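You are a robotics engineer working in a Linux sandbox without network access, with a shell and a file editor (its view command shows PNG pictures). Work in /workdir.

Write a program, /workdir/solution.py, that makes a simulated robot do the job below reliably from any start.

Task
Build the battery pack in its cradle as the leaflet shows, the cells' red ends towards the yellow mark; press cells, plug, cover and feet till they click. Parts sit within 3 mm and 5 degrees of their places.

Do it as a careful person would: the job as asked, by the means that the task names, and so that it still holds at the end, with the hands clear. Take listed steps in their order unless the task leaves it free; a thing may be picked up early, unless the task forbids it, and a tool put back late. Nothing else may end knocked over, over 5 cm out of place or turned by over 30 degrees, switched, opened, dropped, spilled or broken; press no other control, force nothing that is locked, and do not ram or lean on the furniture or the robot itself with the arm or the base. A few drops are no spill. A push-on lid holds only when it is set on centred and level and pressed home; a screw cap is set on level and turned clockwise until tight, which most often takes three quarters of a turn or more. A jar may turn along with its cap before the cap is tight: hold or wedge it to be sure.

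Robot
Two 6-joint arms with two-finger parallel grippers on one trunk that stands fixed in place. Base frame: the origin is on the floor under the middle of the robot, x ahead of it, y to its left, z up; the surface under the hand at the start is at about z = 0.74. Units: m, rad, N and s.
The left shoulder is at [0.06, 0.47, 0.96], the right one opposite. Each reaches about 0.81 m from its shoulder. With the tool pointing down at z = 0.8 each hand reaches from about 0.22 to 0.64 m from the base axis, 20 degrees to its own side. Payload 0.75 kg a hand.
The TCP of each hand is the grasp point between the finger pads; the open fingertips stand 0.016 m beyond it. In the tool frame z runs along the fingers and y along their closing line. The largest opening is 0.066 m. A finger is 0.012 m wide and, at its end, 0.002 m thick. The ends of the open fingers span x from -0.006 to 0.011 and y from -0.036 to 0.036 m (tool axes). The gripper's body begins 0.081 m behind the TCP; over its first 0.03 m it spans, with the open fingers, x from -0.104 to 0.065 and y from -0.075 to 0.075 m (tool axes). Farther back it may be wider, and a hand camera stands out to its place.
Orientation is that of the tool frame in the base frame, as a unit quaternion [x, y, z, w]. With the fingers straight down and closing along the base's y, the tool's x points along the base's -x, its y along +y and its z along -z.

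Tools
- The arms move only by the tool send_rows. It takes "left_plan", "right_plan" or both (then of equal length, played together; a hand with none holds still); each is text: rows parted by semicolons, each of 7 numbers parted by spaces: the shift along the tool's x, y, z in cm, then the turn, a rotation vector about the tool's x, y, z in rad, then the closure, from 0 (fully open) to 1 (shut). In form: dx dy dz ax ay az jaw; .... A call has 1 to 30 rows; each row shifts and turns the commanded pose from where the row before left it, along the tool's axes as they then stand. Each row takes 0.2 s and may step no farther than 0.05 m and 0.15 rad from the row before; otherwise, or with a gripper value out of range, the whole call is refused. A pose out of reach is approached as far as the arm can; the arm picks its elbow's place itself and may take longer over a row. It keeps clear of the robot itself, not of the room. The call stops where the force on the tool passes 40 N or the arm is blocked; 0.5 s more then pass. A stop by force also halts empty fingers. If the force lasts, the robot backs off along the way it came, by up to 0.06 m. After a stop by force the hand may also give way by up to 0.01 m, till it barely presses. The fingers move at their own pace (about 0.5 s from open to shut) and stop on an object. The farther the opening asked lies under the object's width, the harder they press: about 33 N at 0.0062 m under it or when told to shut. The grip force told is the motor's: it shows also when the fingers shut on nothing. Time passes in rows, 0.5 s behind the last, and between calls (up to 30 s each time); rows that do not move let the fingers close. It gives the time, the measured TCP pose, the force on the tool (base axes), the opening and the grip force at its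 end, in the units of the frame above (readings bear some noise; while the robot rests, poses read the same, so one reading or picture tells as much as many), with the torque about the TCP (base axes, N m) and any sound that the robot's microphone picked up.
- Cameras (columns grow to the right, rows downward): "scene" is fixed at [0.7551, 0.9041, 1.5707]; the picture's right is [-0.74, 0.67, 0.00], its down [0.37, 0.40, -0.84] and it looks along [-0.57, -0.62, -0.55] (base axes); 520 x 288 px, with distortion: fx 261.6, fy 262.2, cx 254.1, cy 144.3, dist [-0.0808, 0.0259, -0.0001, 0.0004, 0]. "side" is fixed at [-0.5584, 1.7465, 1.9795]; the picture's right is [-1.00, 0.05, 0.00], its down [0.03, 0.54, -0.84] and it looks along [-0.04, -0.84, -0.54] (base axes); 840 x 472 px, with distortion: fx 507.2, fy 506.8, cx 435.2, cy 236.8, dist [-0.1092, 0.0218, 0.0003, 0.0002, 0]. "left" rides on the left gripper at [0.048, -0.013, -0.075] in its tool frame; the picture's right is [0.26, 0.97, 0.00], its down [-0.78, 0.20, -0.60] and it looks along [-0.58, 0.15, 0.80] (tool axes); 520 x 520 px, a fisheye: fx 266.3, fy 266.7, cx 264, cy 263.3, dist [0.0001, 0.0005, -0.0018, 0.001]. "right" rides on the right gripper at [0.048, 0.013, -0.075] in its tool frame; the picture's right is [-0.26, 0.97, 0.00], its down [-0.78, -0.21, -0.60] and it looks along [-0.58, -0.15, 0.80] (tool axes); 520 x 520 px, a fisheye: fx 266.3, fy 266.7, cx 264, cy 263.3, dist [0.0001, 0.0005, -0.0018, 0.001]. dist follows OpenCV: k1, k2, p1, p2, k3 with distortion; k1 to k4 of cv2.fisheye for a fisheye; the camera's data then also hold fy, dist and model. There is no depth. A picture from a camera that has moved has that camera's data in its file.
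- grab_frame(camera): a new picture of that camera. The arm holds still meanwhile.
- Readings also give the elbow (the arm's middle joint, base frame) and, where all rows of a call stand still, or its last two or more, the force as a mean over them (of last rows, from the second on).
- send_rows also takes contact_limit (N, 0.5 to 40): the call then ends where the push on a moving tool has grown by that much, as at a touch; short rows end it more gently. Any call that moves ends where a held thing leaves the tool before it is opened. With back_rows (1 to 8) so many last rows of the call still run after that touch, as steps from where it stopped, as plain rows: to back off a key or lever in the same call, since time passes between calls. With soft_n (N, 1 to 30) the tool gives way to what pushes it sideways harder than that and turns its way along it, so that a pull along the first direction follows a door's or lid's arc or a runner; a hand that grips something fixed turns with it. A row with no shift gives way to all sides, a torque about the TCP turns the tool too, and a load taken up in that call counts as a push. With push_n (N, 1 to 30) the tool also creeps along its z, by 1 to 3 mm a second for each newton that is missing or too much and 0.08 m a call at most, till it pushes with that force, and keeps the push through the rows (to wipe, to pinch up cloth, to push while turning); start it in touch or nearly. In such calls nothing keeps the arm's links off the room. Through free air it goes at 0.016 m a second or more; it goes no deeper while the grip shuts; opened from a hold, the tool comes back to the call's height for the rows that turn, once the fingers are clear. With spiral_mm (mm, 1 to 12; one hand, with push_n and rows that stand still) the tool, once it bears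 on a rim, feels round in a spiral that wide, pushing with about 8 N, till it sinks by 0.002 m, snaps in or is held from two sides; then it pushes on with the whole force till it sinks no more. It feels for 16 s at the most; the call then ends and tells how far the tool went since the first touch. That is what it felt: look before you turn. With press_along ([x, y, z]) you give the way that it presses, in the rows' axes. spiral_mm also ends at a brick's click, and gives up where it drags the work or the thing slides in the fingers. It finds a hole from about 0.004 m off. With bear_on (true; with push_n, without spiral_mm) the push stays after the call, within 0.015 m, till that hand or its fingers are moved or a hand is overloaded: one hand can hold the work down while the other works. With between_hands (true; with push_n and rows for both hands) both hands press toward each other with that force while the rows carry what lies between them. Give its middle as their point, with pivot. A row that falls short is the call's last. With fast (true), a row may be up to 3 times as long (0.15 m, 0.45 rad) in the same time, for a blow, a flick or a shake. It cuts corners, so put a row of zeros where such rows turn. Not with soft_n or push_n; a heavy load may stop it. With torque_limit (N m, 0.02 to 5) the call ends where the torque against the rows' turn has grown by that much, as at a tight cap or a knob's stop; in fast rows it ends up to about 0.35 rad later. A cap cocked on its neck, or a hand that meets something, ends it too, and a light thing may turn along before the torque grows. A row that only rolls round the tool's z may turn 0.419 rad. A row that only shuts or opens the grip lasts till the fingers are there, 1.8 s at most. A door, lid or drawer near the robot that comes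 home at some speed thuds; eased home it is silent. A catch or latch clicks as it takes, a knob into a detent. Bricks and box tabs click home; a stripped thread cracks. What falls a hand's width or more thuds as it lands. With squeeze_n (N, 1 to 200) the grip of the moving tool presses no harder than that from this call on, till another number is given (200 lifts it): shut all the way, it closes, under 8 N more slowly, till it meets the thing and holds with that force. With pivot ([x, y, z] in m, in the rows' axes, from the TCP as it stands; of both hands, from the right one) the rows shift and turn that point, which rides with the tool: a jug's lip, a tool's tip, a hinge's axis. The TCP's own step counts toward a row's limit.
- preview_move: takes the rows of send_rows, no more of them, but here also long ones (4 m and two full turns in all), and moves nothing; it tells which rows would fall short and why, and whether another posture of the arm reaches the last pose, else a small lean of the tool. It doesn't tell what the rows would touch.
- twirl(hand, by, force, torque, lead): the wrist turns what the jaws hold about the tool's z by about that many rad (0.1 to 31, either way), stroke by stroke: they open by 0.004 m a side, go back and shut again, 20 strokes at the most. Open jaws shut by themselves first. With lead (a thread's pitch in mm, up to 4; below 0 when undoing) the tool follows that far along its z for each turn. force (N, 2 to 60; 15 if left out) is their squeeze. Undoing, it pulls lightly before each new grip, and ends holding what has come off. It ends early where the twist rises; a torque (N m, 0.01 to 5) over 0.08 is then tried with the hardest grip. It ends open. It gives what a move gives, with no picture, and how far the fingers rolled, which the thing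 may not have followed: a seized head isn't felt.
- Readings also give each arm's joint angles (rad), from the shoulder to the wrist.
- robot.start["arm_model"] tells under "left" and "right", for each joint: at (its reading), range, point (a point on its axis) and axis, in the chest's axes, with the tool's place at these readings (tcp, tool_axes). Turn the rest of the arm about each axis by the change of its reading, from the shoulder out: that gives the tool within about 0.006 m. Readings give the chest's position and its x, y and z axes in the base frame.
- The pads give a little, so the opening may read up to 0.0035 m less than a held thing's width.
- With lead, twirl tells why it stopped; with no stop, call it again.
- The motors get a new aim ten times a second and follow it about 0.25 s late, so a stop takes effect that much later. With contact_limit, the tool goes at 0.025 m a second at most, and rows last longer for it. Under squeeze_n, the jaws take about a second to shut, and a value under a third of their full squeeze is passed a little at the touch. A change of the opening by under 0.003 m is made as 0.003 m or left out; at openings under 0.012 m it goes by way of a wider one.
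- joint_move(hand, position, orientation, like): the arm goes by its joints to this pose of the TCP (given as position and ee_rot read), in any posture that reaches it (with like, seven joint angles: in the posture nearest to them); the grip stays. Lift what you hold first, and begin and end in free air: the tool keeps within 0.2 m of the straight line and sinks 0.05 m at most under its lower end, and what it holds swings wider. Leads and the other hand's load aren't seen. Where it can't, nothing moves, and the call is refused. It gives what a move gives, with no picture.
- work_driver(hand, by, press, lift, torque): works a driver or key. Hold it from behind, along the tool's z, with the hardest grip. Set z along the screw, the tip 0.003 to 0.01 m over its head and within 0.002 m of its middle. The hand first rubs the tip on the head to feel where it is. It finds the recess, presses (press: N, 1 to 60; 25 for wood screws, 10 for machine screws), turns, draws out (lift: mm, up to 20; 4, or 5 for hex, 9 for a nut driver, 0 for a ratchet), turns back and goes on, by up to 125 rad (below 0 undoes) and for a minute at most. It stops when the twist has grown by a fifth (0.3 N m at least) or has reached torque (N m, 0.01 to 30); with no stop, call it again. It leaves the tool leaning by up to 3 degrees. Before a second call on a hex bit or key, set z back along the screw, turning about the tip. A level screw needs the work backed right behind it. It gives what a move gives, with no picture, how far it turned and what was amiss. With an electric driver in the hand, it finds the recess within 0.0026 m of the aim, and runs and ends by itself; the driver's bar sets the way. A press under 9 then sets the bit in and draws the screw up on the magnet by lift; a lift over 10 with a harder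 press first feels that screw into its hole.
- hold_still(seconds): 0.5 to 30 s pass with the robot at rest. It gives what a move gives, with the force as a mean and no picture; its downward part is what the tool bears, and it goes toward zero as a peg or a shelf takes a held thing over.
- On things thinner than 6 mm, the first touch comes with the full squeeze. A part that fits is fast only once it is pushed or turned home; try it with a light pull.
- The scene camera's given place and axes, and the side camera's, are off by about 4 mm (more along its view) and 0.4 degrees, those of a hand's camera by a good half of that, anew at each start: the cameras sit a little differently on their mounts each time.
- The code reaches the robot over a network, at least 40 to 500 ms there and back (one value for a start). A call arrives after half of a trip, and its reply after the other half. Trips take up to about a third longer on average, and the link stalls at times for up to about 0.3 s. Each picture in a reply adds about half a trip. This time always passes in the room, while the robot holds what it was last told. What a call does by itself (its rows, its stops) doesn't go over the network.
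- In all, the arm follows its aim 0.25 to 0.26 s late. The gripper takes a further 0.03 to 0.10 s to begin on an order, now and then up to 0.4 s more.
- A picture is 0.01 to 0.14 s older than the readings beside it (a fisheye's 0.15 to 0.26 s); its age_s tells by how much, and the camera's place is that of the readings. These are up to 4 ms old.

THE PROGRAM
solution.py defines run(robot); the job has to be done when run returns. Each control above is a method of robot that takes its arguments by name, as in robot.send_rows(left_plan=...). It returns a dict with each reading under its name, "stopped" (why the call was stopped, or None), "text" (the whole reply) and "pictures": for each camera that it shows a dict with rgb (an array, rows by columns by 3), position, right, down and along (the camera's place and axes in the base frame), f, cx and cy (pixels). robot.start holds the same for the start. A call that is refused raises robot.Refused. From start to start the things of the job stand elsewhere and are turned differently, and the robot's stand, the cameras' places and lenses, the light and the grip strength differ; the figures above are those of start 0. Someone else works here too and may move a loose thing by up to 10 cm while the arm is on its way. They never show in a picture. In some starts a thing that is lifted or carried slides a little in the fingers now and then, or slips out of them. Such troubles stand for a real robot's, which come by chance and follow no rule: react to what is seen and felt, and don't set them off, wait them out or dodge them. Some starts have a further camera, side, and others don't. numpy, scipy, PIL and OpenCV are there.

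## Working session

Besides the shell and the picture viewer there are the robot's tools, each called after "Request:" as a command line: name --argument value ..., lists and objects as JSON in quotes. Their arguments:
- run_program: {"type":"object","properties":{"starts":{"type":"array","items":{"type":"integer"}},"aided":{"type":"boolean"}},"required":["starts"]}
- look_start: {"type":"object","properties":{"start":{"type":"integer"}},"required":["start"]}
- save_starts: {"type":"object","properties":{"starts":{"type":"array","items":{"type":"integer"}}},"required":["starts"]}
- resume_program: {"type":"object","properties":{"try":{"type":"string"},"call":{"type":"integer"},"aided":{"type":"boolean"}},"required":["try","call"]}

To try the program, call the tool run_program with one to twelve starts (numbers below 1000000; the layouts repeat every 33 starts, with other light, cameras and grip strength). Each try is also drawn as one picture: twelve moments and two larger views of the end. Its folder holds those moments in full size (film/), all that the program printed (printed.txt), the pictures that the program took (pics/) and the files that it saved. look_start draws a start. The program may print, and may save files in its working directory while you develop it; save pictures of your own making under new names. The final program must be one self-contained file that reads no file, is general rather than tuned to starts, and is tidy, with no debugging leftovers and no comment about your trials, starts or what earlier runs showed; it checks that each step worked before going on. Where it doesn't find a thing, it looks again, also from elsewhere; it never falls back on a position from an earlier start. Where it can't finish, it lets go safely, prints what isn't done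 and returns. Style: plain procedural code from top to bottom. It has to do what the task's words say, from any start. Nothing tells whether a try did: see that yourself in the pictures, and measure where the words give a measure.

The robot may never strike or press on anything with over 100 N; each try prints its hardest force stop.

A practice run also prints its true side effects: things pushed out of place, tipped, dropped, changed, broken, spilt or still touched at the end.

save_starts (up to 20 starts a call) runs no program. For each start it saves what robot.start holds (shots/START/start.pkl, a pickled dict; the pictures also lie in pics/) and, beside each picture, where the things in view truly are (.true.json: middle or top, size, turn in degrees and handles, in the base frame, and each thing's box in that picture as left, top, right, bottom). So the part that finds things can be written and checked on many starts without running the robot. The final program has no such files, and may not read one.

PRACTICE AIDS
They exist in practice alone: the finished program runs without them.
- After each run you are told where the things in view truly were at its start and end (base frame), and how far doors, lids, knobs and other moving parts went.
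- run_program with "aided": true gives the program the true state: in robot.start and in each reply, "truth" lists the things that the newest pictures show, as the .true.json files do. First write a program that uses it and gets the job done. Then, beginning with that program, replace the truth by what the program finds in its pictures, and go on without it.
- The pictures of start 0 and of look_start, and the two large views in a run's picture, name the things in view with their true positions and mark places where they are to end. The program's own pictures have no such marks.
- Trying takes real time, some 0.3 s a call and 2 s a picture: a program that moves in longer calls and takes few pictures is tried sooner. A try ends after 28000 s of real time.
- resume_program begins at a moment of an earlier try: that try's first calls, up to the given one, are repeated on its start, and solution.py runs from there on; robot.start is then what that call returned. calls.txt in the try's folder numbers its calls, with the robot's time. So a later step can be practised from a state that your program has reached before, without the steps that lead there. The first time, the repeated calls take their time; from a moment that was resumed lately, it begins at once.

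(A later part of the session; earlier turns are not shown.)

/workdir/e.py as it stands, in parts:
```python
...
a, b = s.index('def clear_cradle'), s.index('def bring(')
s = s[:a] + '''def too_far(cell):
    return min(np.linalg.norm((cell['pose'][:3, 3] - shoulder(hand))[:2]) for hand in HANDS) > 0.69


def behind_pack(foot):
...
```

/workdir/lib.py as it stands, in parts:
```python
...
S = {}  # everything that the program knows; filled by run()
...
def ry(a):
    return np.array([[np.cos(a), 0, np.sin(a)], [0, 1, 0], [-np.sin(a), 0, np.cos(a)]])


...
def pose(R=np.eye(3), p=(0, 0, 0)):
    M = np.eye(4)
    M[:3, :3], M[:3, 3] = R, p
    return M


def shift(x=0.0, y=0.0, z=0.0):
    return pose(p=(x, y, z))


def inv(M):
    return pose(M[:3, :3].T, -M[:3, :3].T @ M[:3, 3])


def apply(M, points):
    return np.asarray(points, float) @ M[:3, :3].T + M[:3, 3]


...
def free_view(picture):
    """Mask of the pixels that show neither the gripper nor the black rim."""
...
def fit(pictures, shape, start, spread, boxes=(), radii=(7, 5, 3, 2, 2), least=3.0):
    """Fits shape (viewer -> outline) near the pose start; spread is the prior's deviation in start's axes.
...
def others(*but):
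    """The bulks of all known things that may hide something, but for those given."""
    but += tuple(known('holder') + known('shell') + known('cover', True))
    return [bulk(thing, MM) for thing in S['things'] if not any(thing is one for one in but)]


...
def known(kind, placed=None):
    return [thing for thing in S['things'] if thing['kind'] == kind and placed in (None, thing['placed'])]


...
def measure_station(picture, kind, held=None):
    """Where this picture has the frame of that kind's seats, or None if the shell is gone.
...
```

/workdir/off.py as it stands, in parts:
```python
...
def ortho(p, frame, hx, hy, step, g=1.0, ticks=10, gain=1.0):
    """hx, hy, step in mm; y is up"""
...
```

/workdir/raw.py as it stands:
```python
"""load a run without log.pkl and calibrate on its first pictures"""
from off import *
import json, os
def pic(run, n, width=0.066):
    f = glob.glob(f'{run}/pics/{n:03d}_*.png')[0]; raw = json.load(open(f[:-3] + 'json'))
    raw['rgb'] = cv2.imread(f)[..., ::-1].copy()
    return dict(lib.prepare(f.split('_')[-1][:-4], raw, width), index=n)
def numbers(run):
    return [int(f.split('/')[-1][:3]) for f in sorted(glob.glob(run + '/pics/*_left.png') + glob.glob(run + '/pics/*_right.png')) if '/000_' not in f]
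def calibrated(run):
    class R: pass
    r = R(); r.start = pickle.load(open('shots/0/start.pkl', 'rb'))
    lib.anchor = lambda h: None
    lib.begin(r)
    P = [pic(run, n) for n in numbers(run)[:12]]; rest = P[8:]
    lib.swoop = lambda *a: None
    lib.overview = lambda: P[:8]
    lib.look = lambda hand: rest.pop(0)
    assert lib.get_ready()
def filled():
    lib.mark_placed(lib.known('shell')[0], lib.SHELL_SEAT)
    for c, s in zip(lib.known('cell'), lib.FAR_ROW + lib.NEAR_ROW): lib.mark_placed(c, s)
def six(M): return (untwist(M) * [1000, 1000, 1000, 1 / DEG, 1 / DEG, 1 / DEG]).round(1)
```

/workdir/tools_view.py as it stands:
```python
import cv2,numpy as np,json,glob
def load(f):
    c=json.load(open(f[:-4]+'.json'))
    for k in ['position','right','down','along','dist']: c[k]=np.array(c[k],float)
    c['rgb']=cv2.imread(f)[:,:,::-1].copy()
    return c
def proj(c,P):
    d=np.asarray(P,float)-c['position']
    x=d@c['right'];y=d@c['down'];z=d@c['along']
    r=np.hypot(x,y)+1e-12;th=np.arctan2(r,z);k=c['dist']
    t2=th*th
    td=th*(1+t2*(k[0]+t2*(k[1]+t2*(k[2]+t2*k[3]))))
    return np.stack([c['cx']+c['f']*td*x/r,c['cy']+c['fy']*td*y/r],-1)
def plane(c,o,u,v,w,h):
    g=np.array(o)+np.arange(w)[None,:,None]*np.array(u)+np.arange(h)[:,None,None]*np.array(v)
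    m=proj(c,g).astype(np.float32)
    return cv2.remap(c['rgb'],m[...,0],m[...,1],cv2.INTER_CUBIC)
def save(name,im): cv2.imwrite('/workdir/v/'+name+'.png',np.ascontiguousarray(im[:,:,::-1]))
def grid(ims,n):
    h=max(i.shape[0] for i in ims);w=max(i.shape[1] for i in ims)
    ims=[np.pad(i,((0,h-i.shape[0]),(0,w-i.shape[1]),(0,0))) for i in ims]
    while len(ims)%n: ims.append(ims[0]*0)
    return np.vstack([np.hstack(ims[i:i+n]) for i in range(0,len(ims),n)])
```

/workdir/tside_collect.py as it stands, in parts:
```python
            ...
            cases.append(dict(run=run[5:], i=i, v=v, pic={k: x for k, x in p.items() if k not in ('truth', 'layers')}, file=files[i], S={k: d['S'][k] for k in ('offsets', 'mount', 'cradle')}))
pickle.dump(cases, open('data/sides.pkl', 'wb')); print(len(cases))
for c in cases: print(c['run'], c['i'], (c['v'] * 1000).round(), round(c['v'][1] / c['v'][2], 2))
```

```bash
cd /workdir && cat > tside.py <<'EOF'
from off import *
from raw import six
def case(c):
    S.clear(); S.update(c['S']); S.update(things=[dict(t) for t in c['pic']['things']], doubt=False)
    p = dict(c['pic']); p['rgb'] = cv2.imread(c['file'])[..., ::-1].copy()
    p['smooth'] = cv2.GaussianBlur(p['rgb'].astype(np.float32), (0, 0), 0.7); p['free'] = free_view(p)
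    return p
tiles = []
for c in pickle.load(open('data/sides.pkl', 'rb')):
    if '257' in c['run'] and c['i'] > 140: continue
    p = case(c); board = lib.known('board')[0]
    st = lib.measure_station(p, 'board'); start = st @ lib.BOARD_SEAT
    boxes = lib.others(board, *lib.known('cradle'))
    spread = [0.002, 0.0004, 0.004, 0.001, 0.08, 0.004]
    starts = [start] + [start @ shift(z=0.0045) @ pose(ry(t)) for t in (0.073, -0.073)]
    R = [lib.fit([p], lib.board_top_shape, X, spread, boxes, (5, 3, 2, 2)) for X in starts]
    print(c['run'][4:], c['i'], (c['v'] * 1000).round(), f"{c['v'][1] / c['v'][2]:5.2f}", R[0]['in view'], ' | '.join(f"{r['share']:.2f} {(apply(inv(start) @ r['pose'], [(-0.06, 0, 0), (0.06, 0, 0)])[:, 2] * 1000).round(1)}" for r in R))
    if abs(c['v'][1] / c['v'][2]) > 0.29 and np.linalg.norm(c['v']) < 0.3 and len(tiles) < 16:
        im = ortho(p, st @ shift(z=0.021), 80, 12, 0.2, 0.7); cv2.putText(im, f"{c['run']} {c['i']} {c['v'][1] / c['v'][2]:.2f}", (5, 25), 0, 0.6, (255, 255, 255), 2); tiles.append(im)
cv2.imwrite('v/a.png', np.hstack([np.vstack(tiles[:8]), np.vstack(tiles[8:16])])[..., ::-1])
EOF
timeout 250 ./py tside.py
```

```text
start176 101 [182.  85. 137.]  0.62 126 0.57 [1.1 0.6] | 0.56 [1.2 0.7] | 0.56 [1.2 0.8]
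start176 108 [241.  78. 143.]  0.55 21 0.62 [2.1 1. ] | 0.67 [7.2 0.9] | 0.12 [0.3 9.2]
start177 82 [206. 105. 140.]  0.75 126 0.60 [-2.7  0.7] | 0.31 [ 6.4 -2.3] | 0.27 [-4.2  9. ]
start173 171 [145.  61. 133.]  0.46 126 0.52 [0.7 1. ] | 0.52 [0.9 1.1] | 0.52 [0.8 1.3]
start183 93 [ -77. -106.  251.] -0.42 126 0.48 [-3.2 -2.8] | 0.63 [ 1.  -2.5] | 0.56 [-3.   2.3]
start188 107 [-75. -57. 247.] -0.23 126 0.87 [-0.3  1.1] | 0.86 [1.1 1.4] | 0.87 [-0.   1.8]
start194 93 [125.  53. 120.]  0.44 126 0.58 [0.5 0.5] | 0.59 [0.7 0.6] | 0.58 [0.6 0.8]
start199 88 [-32. -57. 248.] -0.23 126 0.98 [-0.6 -0.4] | 0.98 [ 0.6 -0.1] | 0.99 [-0.3  0.5]
start201 91 [ 93. -56. 275.] -0.20 126 0.72 [2.1 0.4] | 0.67 [2.4 1.1] | 0.62 [2.1 2. ]
start204 88 [-84. -50. 249.] -0.20 126 0.97 [-0.7  1.1] | 0.97 [0.7 1.4] | 0.97 [-0.3  1.5]
start204 99 [-87. -54. 252.] -0.21 126 0.93 [-0.4  0. ] | 0.94 [0.9 0.6] | 0.94 [0.1 1.8]
start204 118 [219.  63. 141.]  0.45 0 0.00 [-0.  0.] | 0.00 [8.9 0.1] | 0.00 [0.1 8.9]
start206 93 [142.  60. 127.]  0.47 126 1.00 [-0.1  0.1] | 1.00 [0.2 0.1] | 1.00 [-0.   0.4]
start206 115 [189. -99. 136.] -0.72 126 0.94 [ 0.1 -0.1] | 0.32 [10.9 -1.5] | 0.33 [-2.  10.7]
start209 102 [183.  84. 132.]  0.64 126 0.99 [0.2 0.2] | 0.99 [0.7 0.1] | 0.99 [0.3 0.4]
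start210 82 [207. 105. 145.]  0.73 126 0.75 [-2.1  0.9] | 0.71 [1.1 0.1] | 0.69 [-1.8  2.1]
start219 82 [ 90.  68. 139.]  0.49 126 1.00 [1.  0.6] | 1.00 [1.2 0.7] | 1.00 [1.  0.8]
start220 88 [143.  42. 139.]  0.30 126 0.94 [1.3 1. ] | 0.94 [1.5 1.4] | 0.94 [1.4 2.1]
start224 113 [198. -84. 142.] -0.59 126 0.92 [-1.6 -0.3] | 0.94 [-0.5 -0.2] | 0.94 [-1.5  0.2]
start224 124 [195. -91. 135.] -0.67 126 0.86 [-1.8 -0.7] | 0.29 [11.4 -2.1] | 0.31 [-3.2  9.2]
start224 141 [199. -84. 132.] -0.63 126 0.90 [-1.6 -0.4] | 0.27 [10.5 -1.9] | 0.29 [-2.9  9.5]
start214 99 [-81. -61. 248.] -0.25 126 0.90 [-0.   1.2] | 0.90 [1.3 1.4] | 0.90 [0.3 1.6]
start239 119 [-28. -57. 254.] -0.23 126 0.78 [1.  0.7] | 0.75 [2.  0.9] | 0.74 [1.2 1.5]
start251 107 [  81. -202.  292.] -0.69 108 0.51 [ 7.5 -0.7] | 0.54 [ 8.  -0.9] | 0.52 [ 7.5 -0.3]
start251 108 [-112. -195.  286.] -0.68 96 0.47 [ 9.3 -1.2] | 0.48 [ 9.4 -0.9] | 0.44 [8.8 0.4]
start251 110 [-178.  -50.  249.] -0.20 126 0.77 [ 6.1 -0.5] | 0.73 [12.1 -1. ] | 0.73 [6.9 1.9]
start252 88 [-134.  -58.  248.] -0.23 126 0.92 [4.5 2.4] | 0.89 [7.4 2.5] | 0.92 [3.5 5.5]
start252 92 [ 90.  68. 134.]  0.51 126 1.00 [10.1 -2. ] | 1.00 [10.4 -2. ] | 1.00 [10.2 -1.7]
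start253 78 [141.  46. 126.]  0.36 126 0.98 [0.  1.1] | 0.98 [0.8 1.2] | 0.98 [0.5 1.5]
start253 85 [263. -58. 126.] -0.46 0 0.00 [ 0. -0.] | 0.00 [8.9 0.1] | 0.00 [0.1 8.9]
start257 116 [ 23. -57. 250.] -0.23 126 0.52 [0.2 0.9] | 0.52 [1.1 1.1] | 0.52 [0.5 1.8]
start257 123 [ 60. -45. 140.] -0.32 126 0.93 [-0.6 -0.6] | 0.94 [ 0.5 -0.2] | 0.37 [-2.8  9.9]
start257 124 [-44. -31. 148.] -0.21 126 0.98 [0.6 0.9] | 0.98 [1.5 0.9] | 0.98 [0.6 1.1]
start257 125 [-59.  31. 148.]  0.21 126 0.98 [2.  2.1] | 0.98 [3.2 2.2] | 0.98 [2.2 2.3]
start257 130 [ 19. -57. 253.] -0.22 126 0.50 [0.4 0.5] | 0.51 [1.5 0.9] | 0.51 [0.9 1.6]
start257 137 [ 60. -47. 142.] -0.33 126 0.93 [-0.4 -0.5] | 0.94 [ 0.6 -0. ] | 0.34 [-2.8  9.7]
start257 138 [-44. -30. 147.] -0.21 126 0.94 [0.8 1.3] | 0.95 [1.8 1.2] | 0.94 [1.  1.5]
start257 139 [-58.  29. 148.]  0.20 126 1.00 [2.1 1.3] | 1.00 [3.4 1.4] | 0.97 [2.7 3.9]
start258 105 [242. -80. 145.] -0.55 0 0.00 [ 0. -0.] | 0.00 [8.9 0.1] | 0.00 [0.1 8.9]
start258 125 [  15. -109.  255.] -0.43 126 0.94 [-0.6 -0.6] | 0.94 [ 0.  -0.4] | 0.93 [-0.6  0.2]
start260 94 [-35. -56. 253.] -0.22 126 0.90 [ 0.6 -0. ] | 0.90 [1.9 0.5] | 0.89 [1.  1.3]
start260 98 [123.  51. 124.]  0.41 126 0.99 [0.4 1. ] | 1.00 [1.2 1.1] | 1.00 [0.8 1.3]
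start260 120 [225. -66. 136.] -0.49 126 0.97 [-0.  -0.2] | 0.97 [ 0.5 -0.2] | 0.96 [0.1 0. ]
```

View /workdir/v/a.png

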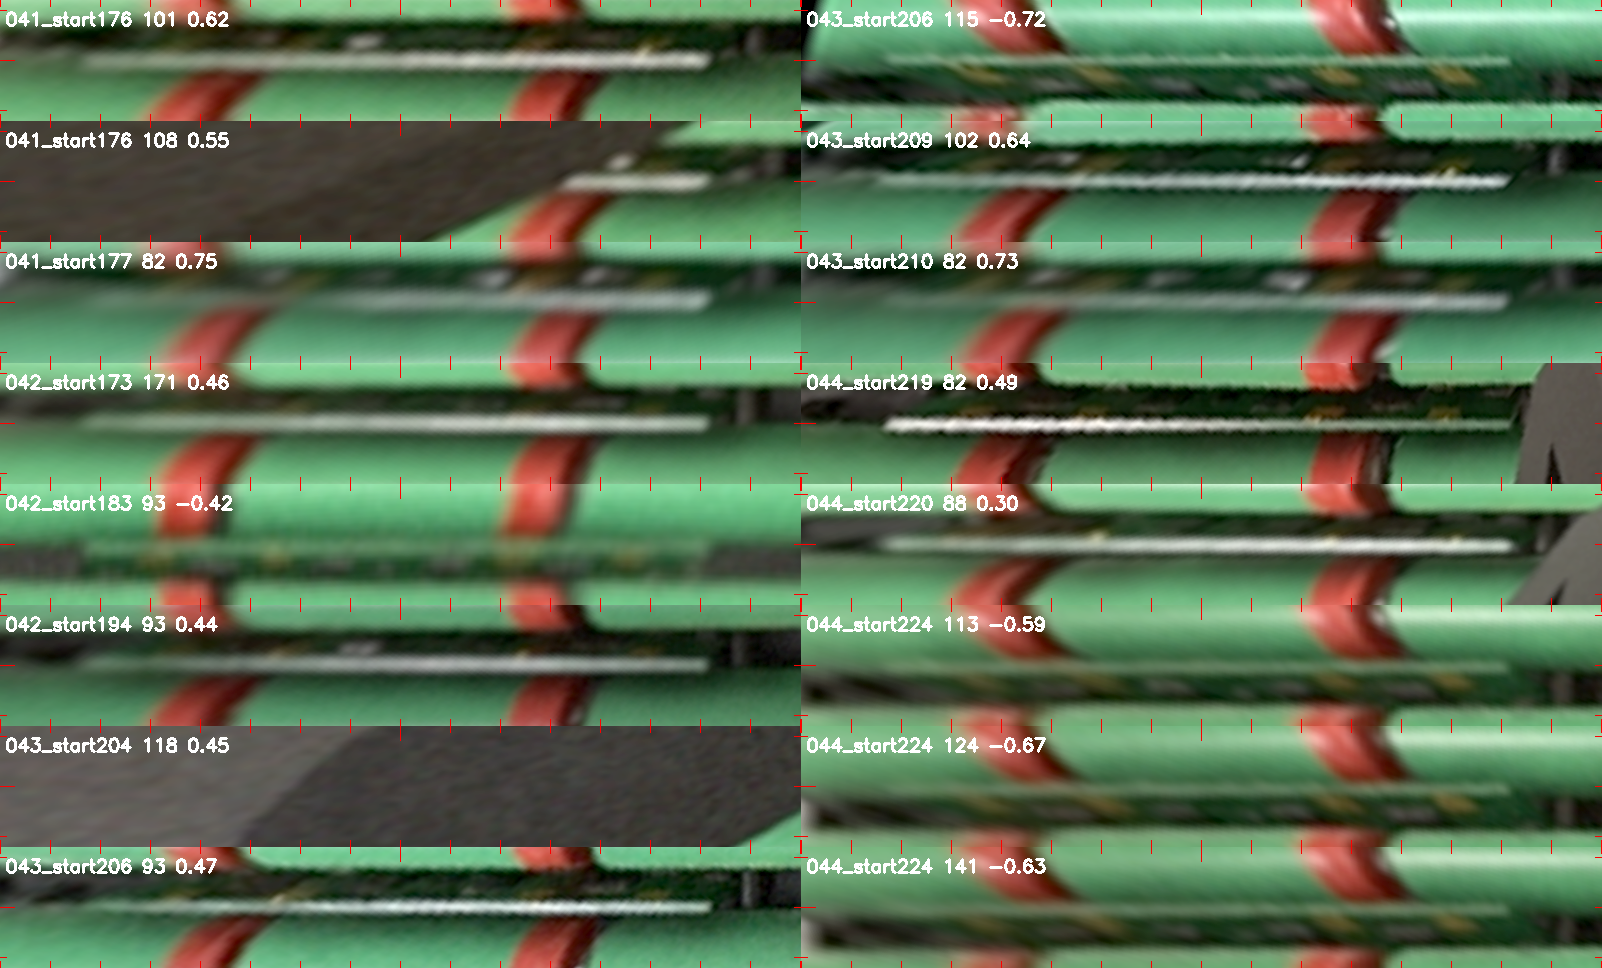

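```bash
cd /workdir; cat src/g_act.py
```

```text
# ---------------------------------------------------------------- moving about

def underside(kind):
    """Points along the lower and upper rims of a thing."""
    low, high = np.reshape(SOLIDS[kind][0], (3, 2)).T * MM
    return np.array([(x, y, z) for x in np.linspace(low[0], high[0], int((high[0] - low[0]) / 0.012) + 2)
                     for y in np.linspace(low[1], high[1], 3) for z in (low[2], high[2])])


def travel(hand, goal, held=None):
    """Goes to the pose, no higher than is needed to pass over everything; tells whether it got there."""
    points = np.vstack([finger_points(max(opening(hand), S['jaw'][hand])), BODY])
    if held:
        points = np.vstack([points, apply(held['grip'], underside(held['kind']))])
    path = np.array([tool(hand)] + route(hand, tool(hand), goal, 0.015))
    heights = widened(np.maximum(height_map(held), np.clip(2 * S['strangers'], 0.012, 0.135)), 25)
    clearance = 0.04 if held and held['kind'] in LARGE else 0.018
    z = path[:, 2, 3] + np.clip(sinking(heights, path, points) + clearance, 0, None)
    z = np.maximum.reduce([z, np.r_[z[1:], 0], np.r_[0, z[:-1]]])
    z = np.minimum(np.maximum.accumulate(z), np.maximum.accumulate(z[::-1])[::-1])
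    high = [pulled_in(hand, shift(z=height - M[2, 3]) @ M) for M, height in zip(path, z)]
    first = high[:1] * 2 if z[0] - path[0, 2, 3] > 0.004 else []
    last = high[-1:] * 2 if z[-1] - goal[2, 3] > 0.004 else []
    return move(hand, *first, *high[1:-1][::1 if held else 2], *last, goal)


def carry(hand, goal, thing):
    """Travels with the thing, going higher if the arm is stopped; tells whether the fingers still hold it."""
    if not travel(hand, goal, thing) and holds(hand, thing):
        rise(hand, 0.04)
        travel(hand, goal, thing)
    return holds(hand, thing)


def settle(hand, goal, across, height, pace=0.012, free=True):
    """Moves straight to the pose and tries again while the tool misses it by more than across or height."""
    for _ in range(5):
        if not move(hand, goal, pace=pace, free=free):
            return False
        miss = (tool(hand) - goal)[:3, 3]
        if np.hypot(miss[0], miss[1]) < across and abs(miss[2]) < height:
            break
    return True


def rise(hand, height):
    return move(hand, pulled_in(hand, shift(z=height) @ tool(hand)), pace=0.012, free=False)


def go_to_rest(hand):
    S['jaw'][hand] = WIDEST
    if np.linalg.norm(tool(hand)[:3, 3] - rest_pose(hand)[:3, 3]) > 0.03 and not travel(hand, rest_pose(hand)):
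        rise(hand, 0.08)
        travel(hand, rest_pose(hand))


def look_around():
    """Finds all loose things anew."""
    for hand in HANDS:
        go_to_rest(hand)
    survey(overview())
    move_both({hand: [rest_pose(hand)] for hand in HANDS})


# ---------------------------------------------------------------- measuring from close by

def close_views(point, count):
    """Pictures of the point from near by and from different sides."""
    options = {hand: [view_pose(hand, point, distance, yaw * DEG, tilt)
                      for distance in (0.16, 0.22) for yaw in range(0, 360, 30) for tilt in (0, 16)] for hand in HANDS}
    options = {hand: [M for M in poses if in_reach(hand, M)] for hand, poses in options.items()}
    pictures, maps = [], terrain()
    for _ in range(count):
        cost, hand, M = cheapest(options, maps, WIDEST)
        if cost > 8:
            break
        go_to_rest(OTHER[hand])
        S['jaw'][hand] = WIDEST
        travel(hand, M)
        pictures.append(look(hand))
        options = {hand: [other for other in options[hand]
                          if np.linalg.norm(((other - M) @ mount(hand))[:2, 3]) > 0.05]}
    return pictures


def inspect(thing):
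    """Finds a small thing anew from near by; tells whether it is there."""
    kind, point = thing['kind'], thing['pose'][:3, 3]
    pictures = close_views(point, 2)
    if pictures:
        S['things'] = [one for one in S['things'] if one is not thing]
        count = len(S['things'])
        find(pictures, kind, point[:2], (0.06, 0.06))
        return len(S['things']) > count
    return True


def search_closely(kind):
    """Looks from near by for things that the overview has not shown: where they last were, and at the cradle."""
    points = [np.r_[thing['pose'][:2, 3], CRADLE_TOP] for thing in lost(kind)[:2]]
    for point in points + list(apply(S['cradle'], [(0.06, 0, 0.01), (-0.06, 0, 0.01)])):
        pictures = close_views(point, 2) if missing(kind) else []
        if pictures:
            find(pictures, kind, point[:2], (0.15, 0.15))


def track(picture, thing):
    """Measures a resting thing anew; tells whether it is about where it was thought to be."""
    kind, boxes, start = thing['kind'], others(thing), thing['pose']
    height, lean = 0.0012, 0.03 if kind == 'cell' else 0.01
    if kind == 'foot' and start[2, 3] < TABLE + 0.003:  # its outline tells little about its height
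        height, start = 0.0003, shift(z=TABLE - start[2, 3]) @ start
    result = refit([picture], kind, start, 0.002, height, lean, boxes)
    if result['share'] < 0.7:
        start = scan(picture, SHAPES[kind], start, 0.009, 10 * DEG, boxes)
        result = clearly_better(result, refit([picture], kind, start, 0.003, height, lean, boxes))
    if result['share'] < 0.6 and kind in MAY_LIE_HIGH:
        result = clearly_better(result, refit_askew([picture], kind, thing['pose'], boxes))
    if result['share'] < {'foot': 0.4, 'shell': 0.65, 'cover': 0.65}.get(kind, 0.5) or result['count'] < 14:
        return False
    thing['pose'] = result['pose']
    return True


def squeezed(grip):
    """The pose in the tool frame that a thing takes when the fingers shut on it."""
    axis = np.abs(grip[1, :3]).argmax()
    side = grip[:3, axis] * np.sign(grip[1, axis])
    turn = rot(np.cross(side, [0, 1, 0]))
    at_tips = apply(inv(grip), TIP.mean(0)) * (np.arange(3) != axis)
    return pose(turn @ grip[:3, :3], TIP.mean(0) - turn @ grip[:3, :3] @ at_tips)


def fit_held(picture, thing, shapes, slide, turn, tilts=(0,)):
    """The best fit to a thing in the fingers that may have slid and turned by that much, after one of the tilts."""
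    kind, grip = thing['kind'], thing['grip']
    closing = np.abs(grip[1, :3]) > 0.7
    spread = np.r_[np.where(closing, 0.0005, slide), np.where(closing, turn, 1 * DEG)]
    if kind == 'cell':
        spread[3] = 1e-5
    if kind == 'foot':  # its outline tells little about how deep it sits between the fingers, or how it leans
        spread[np.abs(grip[2, :3]).argmax()], spread[3:] = 0.0002, 0.5 * DEG
    tips = inv(grip) @ shift(*TIP.mean(0))
    starts = [thing['pose'] @ tips @ pose(ry(tilt * DEG)) @ inv(tips) for tilt in tilts]
    boxes, radii = others() if kind == 'shell' else (), (16, 12, 9, 7) * (slide > MM) + (5, 3, 2, 2)
    fits = [fit([picture], shape, start, spread, boxes, radii) for shape in shapes for start in starts]
    return max(fits, key=lambda result: result['count'])


def measure_grip(picture, thing):
    """Measures how the thing lies between the fingers; tells whether it is seen there."""
    kind, frame = thing['kind'], true_pose(picture['hand'], picture['tool'])
    thing['pose'] = frame @ thing['grip']
    follow_shell()
    shapes = {'foot': [held_foot_shape(thing['pose'])], 'plug': HELD_PLUG_SHAPES}.get(kind, [SHAPES[kind]])
    result = fit_held(picture, thing, shapes + SHADED_SHAPES.get(kind, []), 0.0008, 1 * DEG)
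    result = clearly_better(result, fit_held(picture, thing, shapes, 0.005, 8 * DEG))
    if result['share'] < 0.8 and kind in MAY_LIE_HIGH:
        result = clearly_better(result, fit_held(picture, thing, shapes, 0.005, 8 * DEG, (-30, -20, -10, 10, 20, 30)))
    if result['share'] < (0.35 if kind == 'foot' else 0.45) or result['count'] < 10:
        return False
    thing['grip'] = inv(frame) @ result['pose']
    return True


def measure_station(picture, kind, held=None):
    """Where this picture has the frame of that kind's seats, or None if the shell is gone.

    It keeps track of the shell's play in the cradle."""
    cradle, = known('cradle')
    frame = true_pose(picture['hand'], picture['tool'])
    boxes = [bulk(dict(held, pose=frame @ held['grip']), 1.5 * MM)] if held else []
    boxes += others(held, cradle)
    pack = [bulk(thing, MM) for thing in known('shell', True) + known('cover', True)]
    good = lambda result: result['share'] > 0.45 and result['count'] > 25
    spread = np.array([0.0008] * 3 + [0.004] * 3)
    plate = fit([picture], cradle_shape, cradle['pose'], spread, boxes + pack, (5, 3, 2, 2))
    change = plate['pose'] @ inv(cradle['pose']) if good(plate) else np.eye(4)
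    if kind == 'shell':
        return change @ cradle['pose']
    start = change @ seat_frame(kind)
    result = fit([picture], shell_shape, start, [0.0009, 0.0006, 0.0002, 0.001, 0.001, 0.004], boxes, (6, 4, 3, 2, 2))
    S['doubt'] |= result['share'] < 0.6 and result['in view'] > 30
    if not good(result):
        return None if result['share'] < 0.2 and result['in view'] > 30 and not known('cover', True) else start
    sure = good(plate) * (1 - np.diag(np.linalg.inv(plate['info'] + np.diag(spread ** -2))) / spread ** 2)
    x, y, _, _, _, turn = untwist(inv(start) @ result['pose']) * sure
    known('shell')[0]['pose'] = seat_frame(kind) @ lying(x, y, 0, turn)
    follow_shell()
    return result['pose']


def relative_to_seat(kind, place, X):
    """The pose X in the frame of a seat at that place, for a symmetric thing the nearer way round."""
    return max((inv(one) @ X for one in variants(kind, place, (0,), True)), key=lambda offset: offset[0, 0])


def offset_from_seat(picture, thing, seat):
    """The thing's pose relative to its seat, or None if it is not seen near there."""
    kind = thing['kind']
    station = measure_station(picture, kind)
    if station is None:
        return None
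    start = station @ (seat if kind == 'board' else inv(seat_frame(kind)) @ thing['pose'])
    height, lean = (0.0007, 0.02) if kind in ('foot', 'board') else (0.003, 0.05)
    boxes = others(thing, *known('cradle'))
    result = refit([picture], kind, upright(start) if kind == 'cell' else start, 0.003, height, lean, boxes)
    if kind == 'board' and result['share'] < 0.75:  # the cells may hide all but its top
        result = clearly_better(result, refit([picture], 'board top', start, 0.003, height, lean, boxes))
    if result['share'] < (0.55 if kind == 'board' else 0.4) or result['count'] < 12:
        return None
    return relative_to_seat(kind, station @ seat, result['pose'])


# ---------------------------------------------------------------- taking and putting

def holds(hand, thing):
    width = thickness(thing['kind'], inv(thing['grip']))
    return not S['slipped'] and width - 0.005 < opening(hand) < width + 0.004


def widest_release(hand, thing):
    """The opening to let go with: as wide as there is room for, since a finger that grazes the pack may tip it."""
    widths, heights = thickness(thing['kind'], inv(thing['grip'])) + np.arange(4, 27, 2) * MM, height_map(thing)
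    sunk = shift(z=-0.002) @ tool(hand)  # the hand may sink once the thing no longer bears it
    depths = np.maximum.accumulate([max(sinking(heights, sunk[None], finger_points(width))[0], 0) for width in widths])
    return widths[max((depths < min(depths[0], 2.5 * MM) + 0.3 * MM).sum() - 3, 0)]


def let_go(hand, thing):
    if thing['kind'] in ('foot', 'plug') and holds(hand, thing):  # the arm would spring back and pull it out
        push(hand, np.array([0, 0, -1.0]), 1)
    elif thing['kind'] != 'board':
        relax(hand)
    thing['pose'] = tool(hand) @ thing['grip']
    set_jaw(hand, widest_release(hand, thing))
    least = thickness(thing['kind'], inv(thing['grip'])) + 0.004
    if least + 0.002 < opening(hand) < S['jaw'][hand] - 0.001:  # the fingers have met something and would wedge
        set_jaw(hand, least)
    rise(hand, 0.02)
    S['jaw'][hand] = WIDEST
    rise(hand, 0.025)


def take(plan):
    """Picks the thing up as planned; tells whether the hand holds it."""
    hand, thing, G = plan['hand'], plan['thing'], plan['grasp']
    kind, planned = thing['kind'], thing['pose']
    in_thing = inv(planned) @ plan['from'] @ G
    go_to_rest(OTHER[hand])
    S['jaw'][hand] = WIDEST
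    there = travel(hand, shift(z=0.06) @ planned @ in_thing)
    for height in (0.03, 0.018):
        if not there or not track(look(hand), thing):
            return start_over(hand, planned @ in_thing)
        miss = untwist(inv(planned) @ thing['pose'])
        if np.linalg.norm(miss[:3]) > 0.01 or np.linalg.norm(miss[3:]) > 12 * DEG:
            return False
        goal = thing['pose'] @ in_thing
        if height < 0.02:
            S['jaw'][hand] = min(thickness(kind, G) + LEEWAY, WIDEST)
        there = settle(hand, shift(z=height) @ goal, 0.0013 if height < 0.02 else 0.01, 0.01)
    if not there or not settle(hand, goal, 0.003, 0.0013, 0.006, False):
        return start_over(hand, goal)
    if kind == 'cell' and abs(goal[2, 1]) > 0.34:  # the lower finger has to stay on the bench while it closes
        push(hand, np.array([0, 0, -2.0]), 2, 0.002)
        set_jaw(hand, 0.023)
        push(hand, np.array([0, 0, -2.0]), 2, 0.002)
    set_jaw(hand, 0)
    at_pick, S['slipped'] = tool(hand), False
    thing['grip'] = squeezed(inv(at_pick) @ goal @ inv(G))
    if holds(hand, thing) and rise(hand, 0.03):
        if measure_grip(look(hand), thing) or kind in ('foot', 'board'):  # these may not stand out against the ground
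            return True
        move(hand, at_pick, pace=0.007, free=False)
    let_go(hand, thing)
    return start_over(hand, goal)


def start_over(hand, grasp_pose):
    """Notes that a grasp has failed and looks at everything again."""
    S['failed'].append((hand, grasp_pose))
    rise(hand, 0.03)
    look_around()
    return False


def set_down(plan):
    """Puts the held thing on a free spot of the bench."""
    hand, thing = plan['hand'], plan['thing']
    goal = lambda height: shift(z=height) @ plan['to'] @ inv(thing['grip'])
    if carry(hand, goal(0.025), thing):
        measure_grip(look(hand), thing)
        move(hand, goal(0.008))
        move(hand, goal(0), pace=0.004, free=False)
        push(hand, np.array([0, 0, -2.0]), 2, 0.001)
    let_go(hand, thing)
    thing['pose'] = plan['rest']
    follow_shell()
    if S['slipped'] or not track(look(hand), thing) and thing['kind'] != 'plug':
        look_around()


# How high over its seat a thing is still free, where it begins to bear, under which height it is
# surely past the seat's rim, and under which it is as good as home.
MOUTH = {'shell': 0.011, 'cell': 0.016, 'board': 0.015, 'plug': 0.009, 'cover': 0.012, 'foot': 0.008}
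BEARS = {'shell': 0.0, 'cell': 0.004, 'board': 0.002, 'plug': 0.002, 'cover': 0.003, 'foot': 0.002}
ENTERED = {'shell': 0.0022, 'cell': 0.008, 'board': 0.0055, 'plug': 0.0045, 'cover': 0.0034, 'foot': 0.0028}
HOME = {'shell': 0.0018, 'cell': 0.003, 'board': 0.0055, 'plug': 0.003, 'cover': 0.0025, 'foot': 0.0012}
TOP = {'cell': 9, 'plug': 10, 'cover': 16, 'foot': 12}  # mm over its origin; only these kinds click


def press(hand, forces, clicks):
    """Bears down with each force in turn, till more than so many clicks have been heard."""
    for force in forces:
        if S['clicks'] > clicks or push(hand, np.array([0, 0, -force]), 3, 0.0015)['stopped']:
            break


def press_with_fingertips(thing, place):
    """Presses on the top of a thing that lies loose in its seat; tells whether it is home."""
    kind, clicks, heights = thing['kind'], S['clicks'], []
    for along in {'cover': (0, -45, 45), 'cell': (0, -12, 12)}.get(kind, (0, 0)):
        poses = grasps((0, 180) if kind == 'cell' else (0, 90, 180, 270), PITCHES, (along,), TOP[kind] + 5, 0.7 * MM)
        cost, hand, goal = cheapest(dict.fromkeys(HANDS, place @ poses), terrain(thing), 0)
        if cost > 10:
            continue
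        go_to_rest(OTHER[hand])
        S['jaw'][hand] = 0
        if travel(hand, shift(z=0.02) @ goal) and settle(hand, shift(z=0.004) @ goal, 0.001, 0.003):
            move(hand, shift(z=-0.002) @ goal, pace=0.003, free=False)
            press(hand, (4, 10, 16) if kind == 'cell' else (4, 10, 16, 21), clicks)
            heights.append(tool(hand)[2, 3] - goal[2, 3] + 0.005)
            relax(hand)
        rise(hand, 0.03)
        if S['clicks'] > clicks:
            return True
    return max(np.abs(heights), default=1) < 0.002


def lower_into_seat(hand, thing, seat):
    """Brings the held thing down into the seat and presses it; tells whether it has gone in."""
    kind, clicks = thing['kind'], S['clicks']
    inward = -0.7 * MM * unit(wrist_of(hand, tool(hand))[:2])  # the arm drifts outward as it comes down
    goal = lambda height: shift(*inward, height) @ place @ inv(thing['grip'])
    offset = lambda: (tool(hand) @ thing['grip'] - place)[:3, 3]
    within = lambda height, across: offset()[2] < height and np.hypot(*offset()[:2]) < across
    clicked = lambda: S['clicks'] > clicks and within(MOUTH[kind], 0.008)
    for height, across in ((MOUTH[kind] + 0.003, 0.003), (MOUTH[kind], 0.0008)):
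        picture = look(hand)
        seen = measure_grip(picture, thing) or kind not in LARGE
        station = measure_station(picture, kind, thing)
        if station is None or not seen:
            return False
        place = station @ seat
        settle(hand, goal(height), across, 0.003)
        if not holds(hand, thing):
            return False
    if not within(MOUTH[kind] + 0.0047, 0.0055):  # something keeps it from the seat's mouth
        rise(hand, 0.01)
        return False
    move(hand, goal(BEARS[kind]), pace=0.003, free=False)
    for last in (False, True):
        press(hand, (3, 8), clicks)
        if kind in TOP and offset()[2] < ENTERED[kind]:
            press(hand, (14, 20), clicks)
        if last or clicked() or within(HOME[kind], 0.0021 if kind == 'shell' else 0.003) or not holds(hand, thing):
            break
        feel_round(hand)
    entered = clicked() or within((HOME if kind == 'foot' else ENTERED)[kind], 0.006 if kind == 'cell' else 0.003)
    if entered and kind == 'board':  # it drops the last bit in its guides, as the fingers cannot open between the cells
        relax(hand)
        settle(hand, goal(0.0058), 0.003, 0.0016, free=False)
        entered = offset()[2] < 0.0085
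    if not entered:
        relax(hand)
        rise(hand, max(MOUTH[kind] + 0.004 - offset()[2], 0))
    return entered


def lies_in_seat(kind, offset, across):
    """Whether a thing at that offset from its seat needs no more than a press."""
    low = offset[2, 3] < {'cover': 0.0045, 'cell': 0.0065}.get(kind, 0.01)
    if kind in ('shell', 'board'):
        low = raised(kind, offset) < 0.004
    level = kind != 'cell' or abs(offset[2, 0]) < 3.5 * DEG
    return low and level and np.abs(offset[:2, 3]).max() < across and abs(yaw_of(offset)) < 5 * DEG


def press_home(picture, thing, seat):
    """Presses the thing home if the picture shows it lying in the seat; tells whether it is seen at all."""
    kind = thing['kind']
    offset = offset_from_seat(picture, thing, seat)
    thing['checked'] = True
    if offset is None:
        return False
    thing['pose'] = seat_frame(kind) @ seat @ offset
    if lies_in_seat(kind, offset, 0.004 if kind in ('cell', 'cover') else 0.0027):
        if kind not in TOP or press_with_fingertips(thing, seat_frame(kind) @ seat):
            mark_placed(thing, seat)
    return True


def put_in(plan, seat):
    """Brings the held thing into its seat, presses it home and checks it; tells whether it seemed to go in."""
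    hand, thing = plan['hand'], plan['thing']
    kind, clicks, entered = thing['kind'], S['clicks'], False
    as_held = inv(seat_frame(kind)) @ plan['to']
    carry(hand, shift(z=MOUTH[kind] + 0.018) @ plan['to'] @ inv(thing['grip']), thing)
    for _ in range(8 if kind == 'board' else 4):
        entered = entered or holds(hand, thing) and lower_into_seat(hand, thing, as_held)
        S['doubt'] |= not entered  # drawing it out again may have lifted the shell
    if not entered and holds(hand, thing):
        back = plan['to' if kind == 'shell' and in_the_way(dict(thing, pose=plan['from'])) else 'from']
        set_down(dict(plan, to=back, rest=back))
    else:
        let_go(hand, thing)
    if entered and kind == 'shell':  # it is checked from several sides
        mark_placed(thing, seat)
        S['doubt'] = True
    elif entered and S['clicks'] > clicks and kind in TOP:
        mark_placed(thing, seat)
        measure_station(look(hand), kind)
    elif entered and not press_home(look(hand), thing, seat):
        S['doubt'] = True
    if S['doubt']:
        look_around()
    return entered


def fill_from_near(kind, seat):
    """Presses home a thing that has fallen into the seat; tells whether the seat is filled."""
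    for thing in known(kind, False):
        offset = relative_to_seat(kind, seat_frame(kind) @ seat, thing['pose'])
        if not thing.get('checked') and lies_in_seat(kind, offset, 0.006):
            for picture in close_views(thing['pose'][:3, 3], 1):
                press_home(picture, thing, seat)
            return thing['placed']
    return False
```

```bash
cd /workdir; cat src/z_run.py; cat tside.py; wc -l src/*
```

```text
# ---------------------------------------------------------------- the job

def begin(robot):
    S.clear()
    S.update(robot=robot, reading=dict(robot.start), things=[], former=[], sightings={}, marks={}, goal={}, failed=[])
    S.update(clicks=0, slipped=False, doubt=False)
    for key in ('offsets', 'mount'):
        S[key] = {hand: np.zeros(6) for hand in HANDS}
    S['aim'] = {hand: read_pose(hand) for hand in HANDS}
    S['band'] = {hand: BAND.copy() for hand in HANDS}
    S['jaw'] = {hand: WIDEST for hand in HANDS}
    for hand in HANDS:
        anchor(hand)


def get_ready():
    """Calibrates the arms and finds the things; tells whether the cradle was found."""
    pictures = overview()
    if not find_cradle(pictures):
        return False
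    S['things'] = [{'kind': 'cradle', 'pose': S['cradle'], 'placed': True}]
    survey(pictures)
    return True


def too_far(cell):
    return min(np.linalg.norm((cell['pose'][:3, 3] - shoulder(hand))[:2]) for hand in HANDS) > 0.69


def behind_pack(foot):
    x, y, _ = apply(inv(S['cradle']), foot['pose'][:3, 3])
    return abs(x) < 0.14 and -0.045 < y < 0.07


def park(things):
    """Sets one of the things, which are of one kind, down on a free spot of the bench."""
    kind = things[0]['kind']
    seat = {'shell': np.eye(4), 'cell': FAR_ROW[1], 'foot': FOOT_SEATS[0]}[kind]
    plan = plan_seating(things, [S['cradle'] @ SHELL_SEAT @ seat], park=True)
    if np.isfinite(plan['cost']) and take(plan):
        set_down(plan)
    if kind == 'shell' or not np.isfinite(plan['cost']):
        look_around()


def clear_cradle():
    """Parks what lies on the cradle, and the cells and feet that the pack would put out of reach."""
    for shell in filter(in_the_way, known('shell', False)):
        park([shell])
    for _ in range(12):
        cells, feet = known('cell', False), known('foot', False)
        things = list(filter(in_the_way, cells)) or list(filter(too_far, cells)) or list(filter(behind_pack, feet))
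        if not things:
            return
        park(things)


def make_room():
    """Parks the small thing that lies nearest to the shell."""
    near = [thing for thing in known('cell', False) + known('foot', False) if crowding(thing['pose'])]
    if near:
        park([max(near, key=lambda thing: crowding(thing['pose']))])


def bring(kind, seats):
    """Makes one move that brings a thing of that kind towards one of the seats; tells whether it found one."""
    if not known(kind, False) or kind == 'plug' and not inspect(known(kind)[0]):
        return False
    loose = known(kind, False)
    first = [thing for thing in loose if in_the_way(thing)] or loose
    plan = plan_seating(first, [seat_frame(kind) @ seat for seat in seats])
    if not np.isfinite(plan['cost']):
        make_room()
        return False
    if take(plan):
        if plan['spot']:
            set_down(plan)
        elif not put_in(plan, seats[plan['seat']]) and kind == 'shell':
            clear_cradle()
    return True


def install(kind, seats):
    """Fills all the seats with things of that kind; tells whether that has worked."""
    searches = 0
    for _ in range(2 * len(seats) + 11):
        if kind != 'shell' and not install('shell', [SHELL_SEAT]):
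            return False
        free = [seat for seat in seats if not any(thing['seat'] is seat for thing in known(kind, True))]
        if not free:
            return True
        if missing(kind) and (searches < 3 or not known(kind, False)):
            searches += 1
            search_closely(kind)
        if not any(fill_from_near(kind, seat) for seat in free) and not bring(kind, free):
            look_around()
    return False


STEPS = (('the shell', 'shell', [SHELL_SEAT]),
         ('the far row of cells', 'cell', FAR_ROW),
         ('the near row of cells', 'cell', NEAR_ROW),
         ('the board', 'board', [BOARD_SEAT]),
         ('the plug', 'plug', [PLUG_SEAT]),
         ('the cover', 'cover', [COVER_SEAT]),
         ('the feet', 'foot', FOOT_SEATS))


def build_pack():
    """Takes the leaflet's steps in their order; gives what is left undone."""
    clear_cradle()
    for step, (_, kind, seats) in enumerate(STEPS):
        if not install(kind, seats):
            return [name for name, _, _ in STEPS[step:]]
    look_around()
    return [] if install('shell', [SHELL_SEAT]) else ['the pack does not lie flat in its cradle']


def run(robot):
    begin(robot)
    if not get_ready():
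        print('Nothing is done: the cradle was not found.')
        return
    undone = build_pack()
    for hand in HANDS:
        go_to_rest(hand)
    if undone:
        print('Not done:', ', '.join(undone) + '.')
from off import *
from raw import six
def case(c):
    S.clear(); S.update(c['S']); S.update(things=[dict(t) for t in c['pic']['things']], doubt=False)
    p = dict(c['pic']); p['rgb'] = cv2.imread(c['file'])[..., ::-1].copy()
    p['smooth'] = cv2.GaussianBlur(p['rgb'].astype(np.float32), (0, 0), 0.7); p['free'] = free_view(p)
    return p
tiles = []
for c in pickle.load(open('data/sides.pkl', 'rb')):
    if '257' in c['run'] and c['i'] > 140: continue
    p = case(c); board = lib.known('board')[0]
    st = lib.measure_station(p, 'board'); start = st @ lib.BOARD_SEAT
    boxes = lib.others(board, *lib.known('cradle'))
    spread = [0.002, 0.0004, 0.004, 0.001, 0.08, 0.004]
    starts = [start] + [start @ shift(z=0.0045) @ pose(ry(t)) for t in (0.073, -0.073)]
    R = [lib.fit([p], lib.board_top_shape, X, spread, boxes, (5, 3, 2, 2)) for X in starts]
    print(c['run'][4:], c['i'], (c['v'] * 1000).round(), f"{c['v'][1] / c['v'][2]:5.2f}", R[0]['in view'], ' | '.join(f"{r['share']:.2f} {(apply(inv(start) @ r['pose'], [(-0.06, 0, 0), (0.06, 0, 0)])[:, 2] * 1000).round(1)}" for r in R))
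    if abs(c['v'][1] / c['v'][2]) > 0.29 and np.linalg.norm(c['v']) < 0.3 and len(tiles) < 16:
        im = ortho(p, st @ shift(z=0.021), 80, 12, 0.2, 0.7); cv2.putText(im, f"{c['run']} {c['i']} {c['v'][1] / c['v'][2]:.2f}", (5, 25), 0, 0.6, (255, 255, 255), 2); tiles.append(im)
cv2.imwrite('v/a.png', np.hstack([np.vstack(tiles[:8]), np.vstack(tiles[8:16])])[..., ::-1])
   324 src/a_base.py
   281 src/b_see.py
   163 src/c_shapes.py
   174 src/d_calib.py
   364 src/e_find.py
   277 src/f_plan.py
   441 src/g_act.py
   130 src/z_run.py
  2154 total
```

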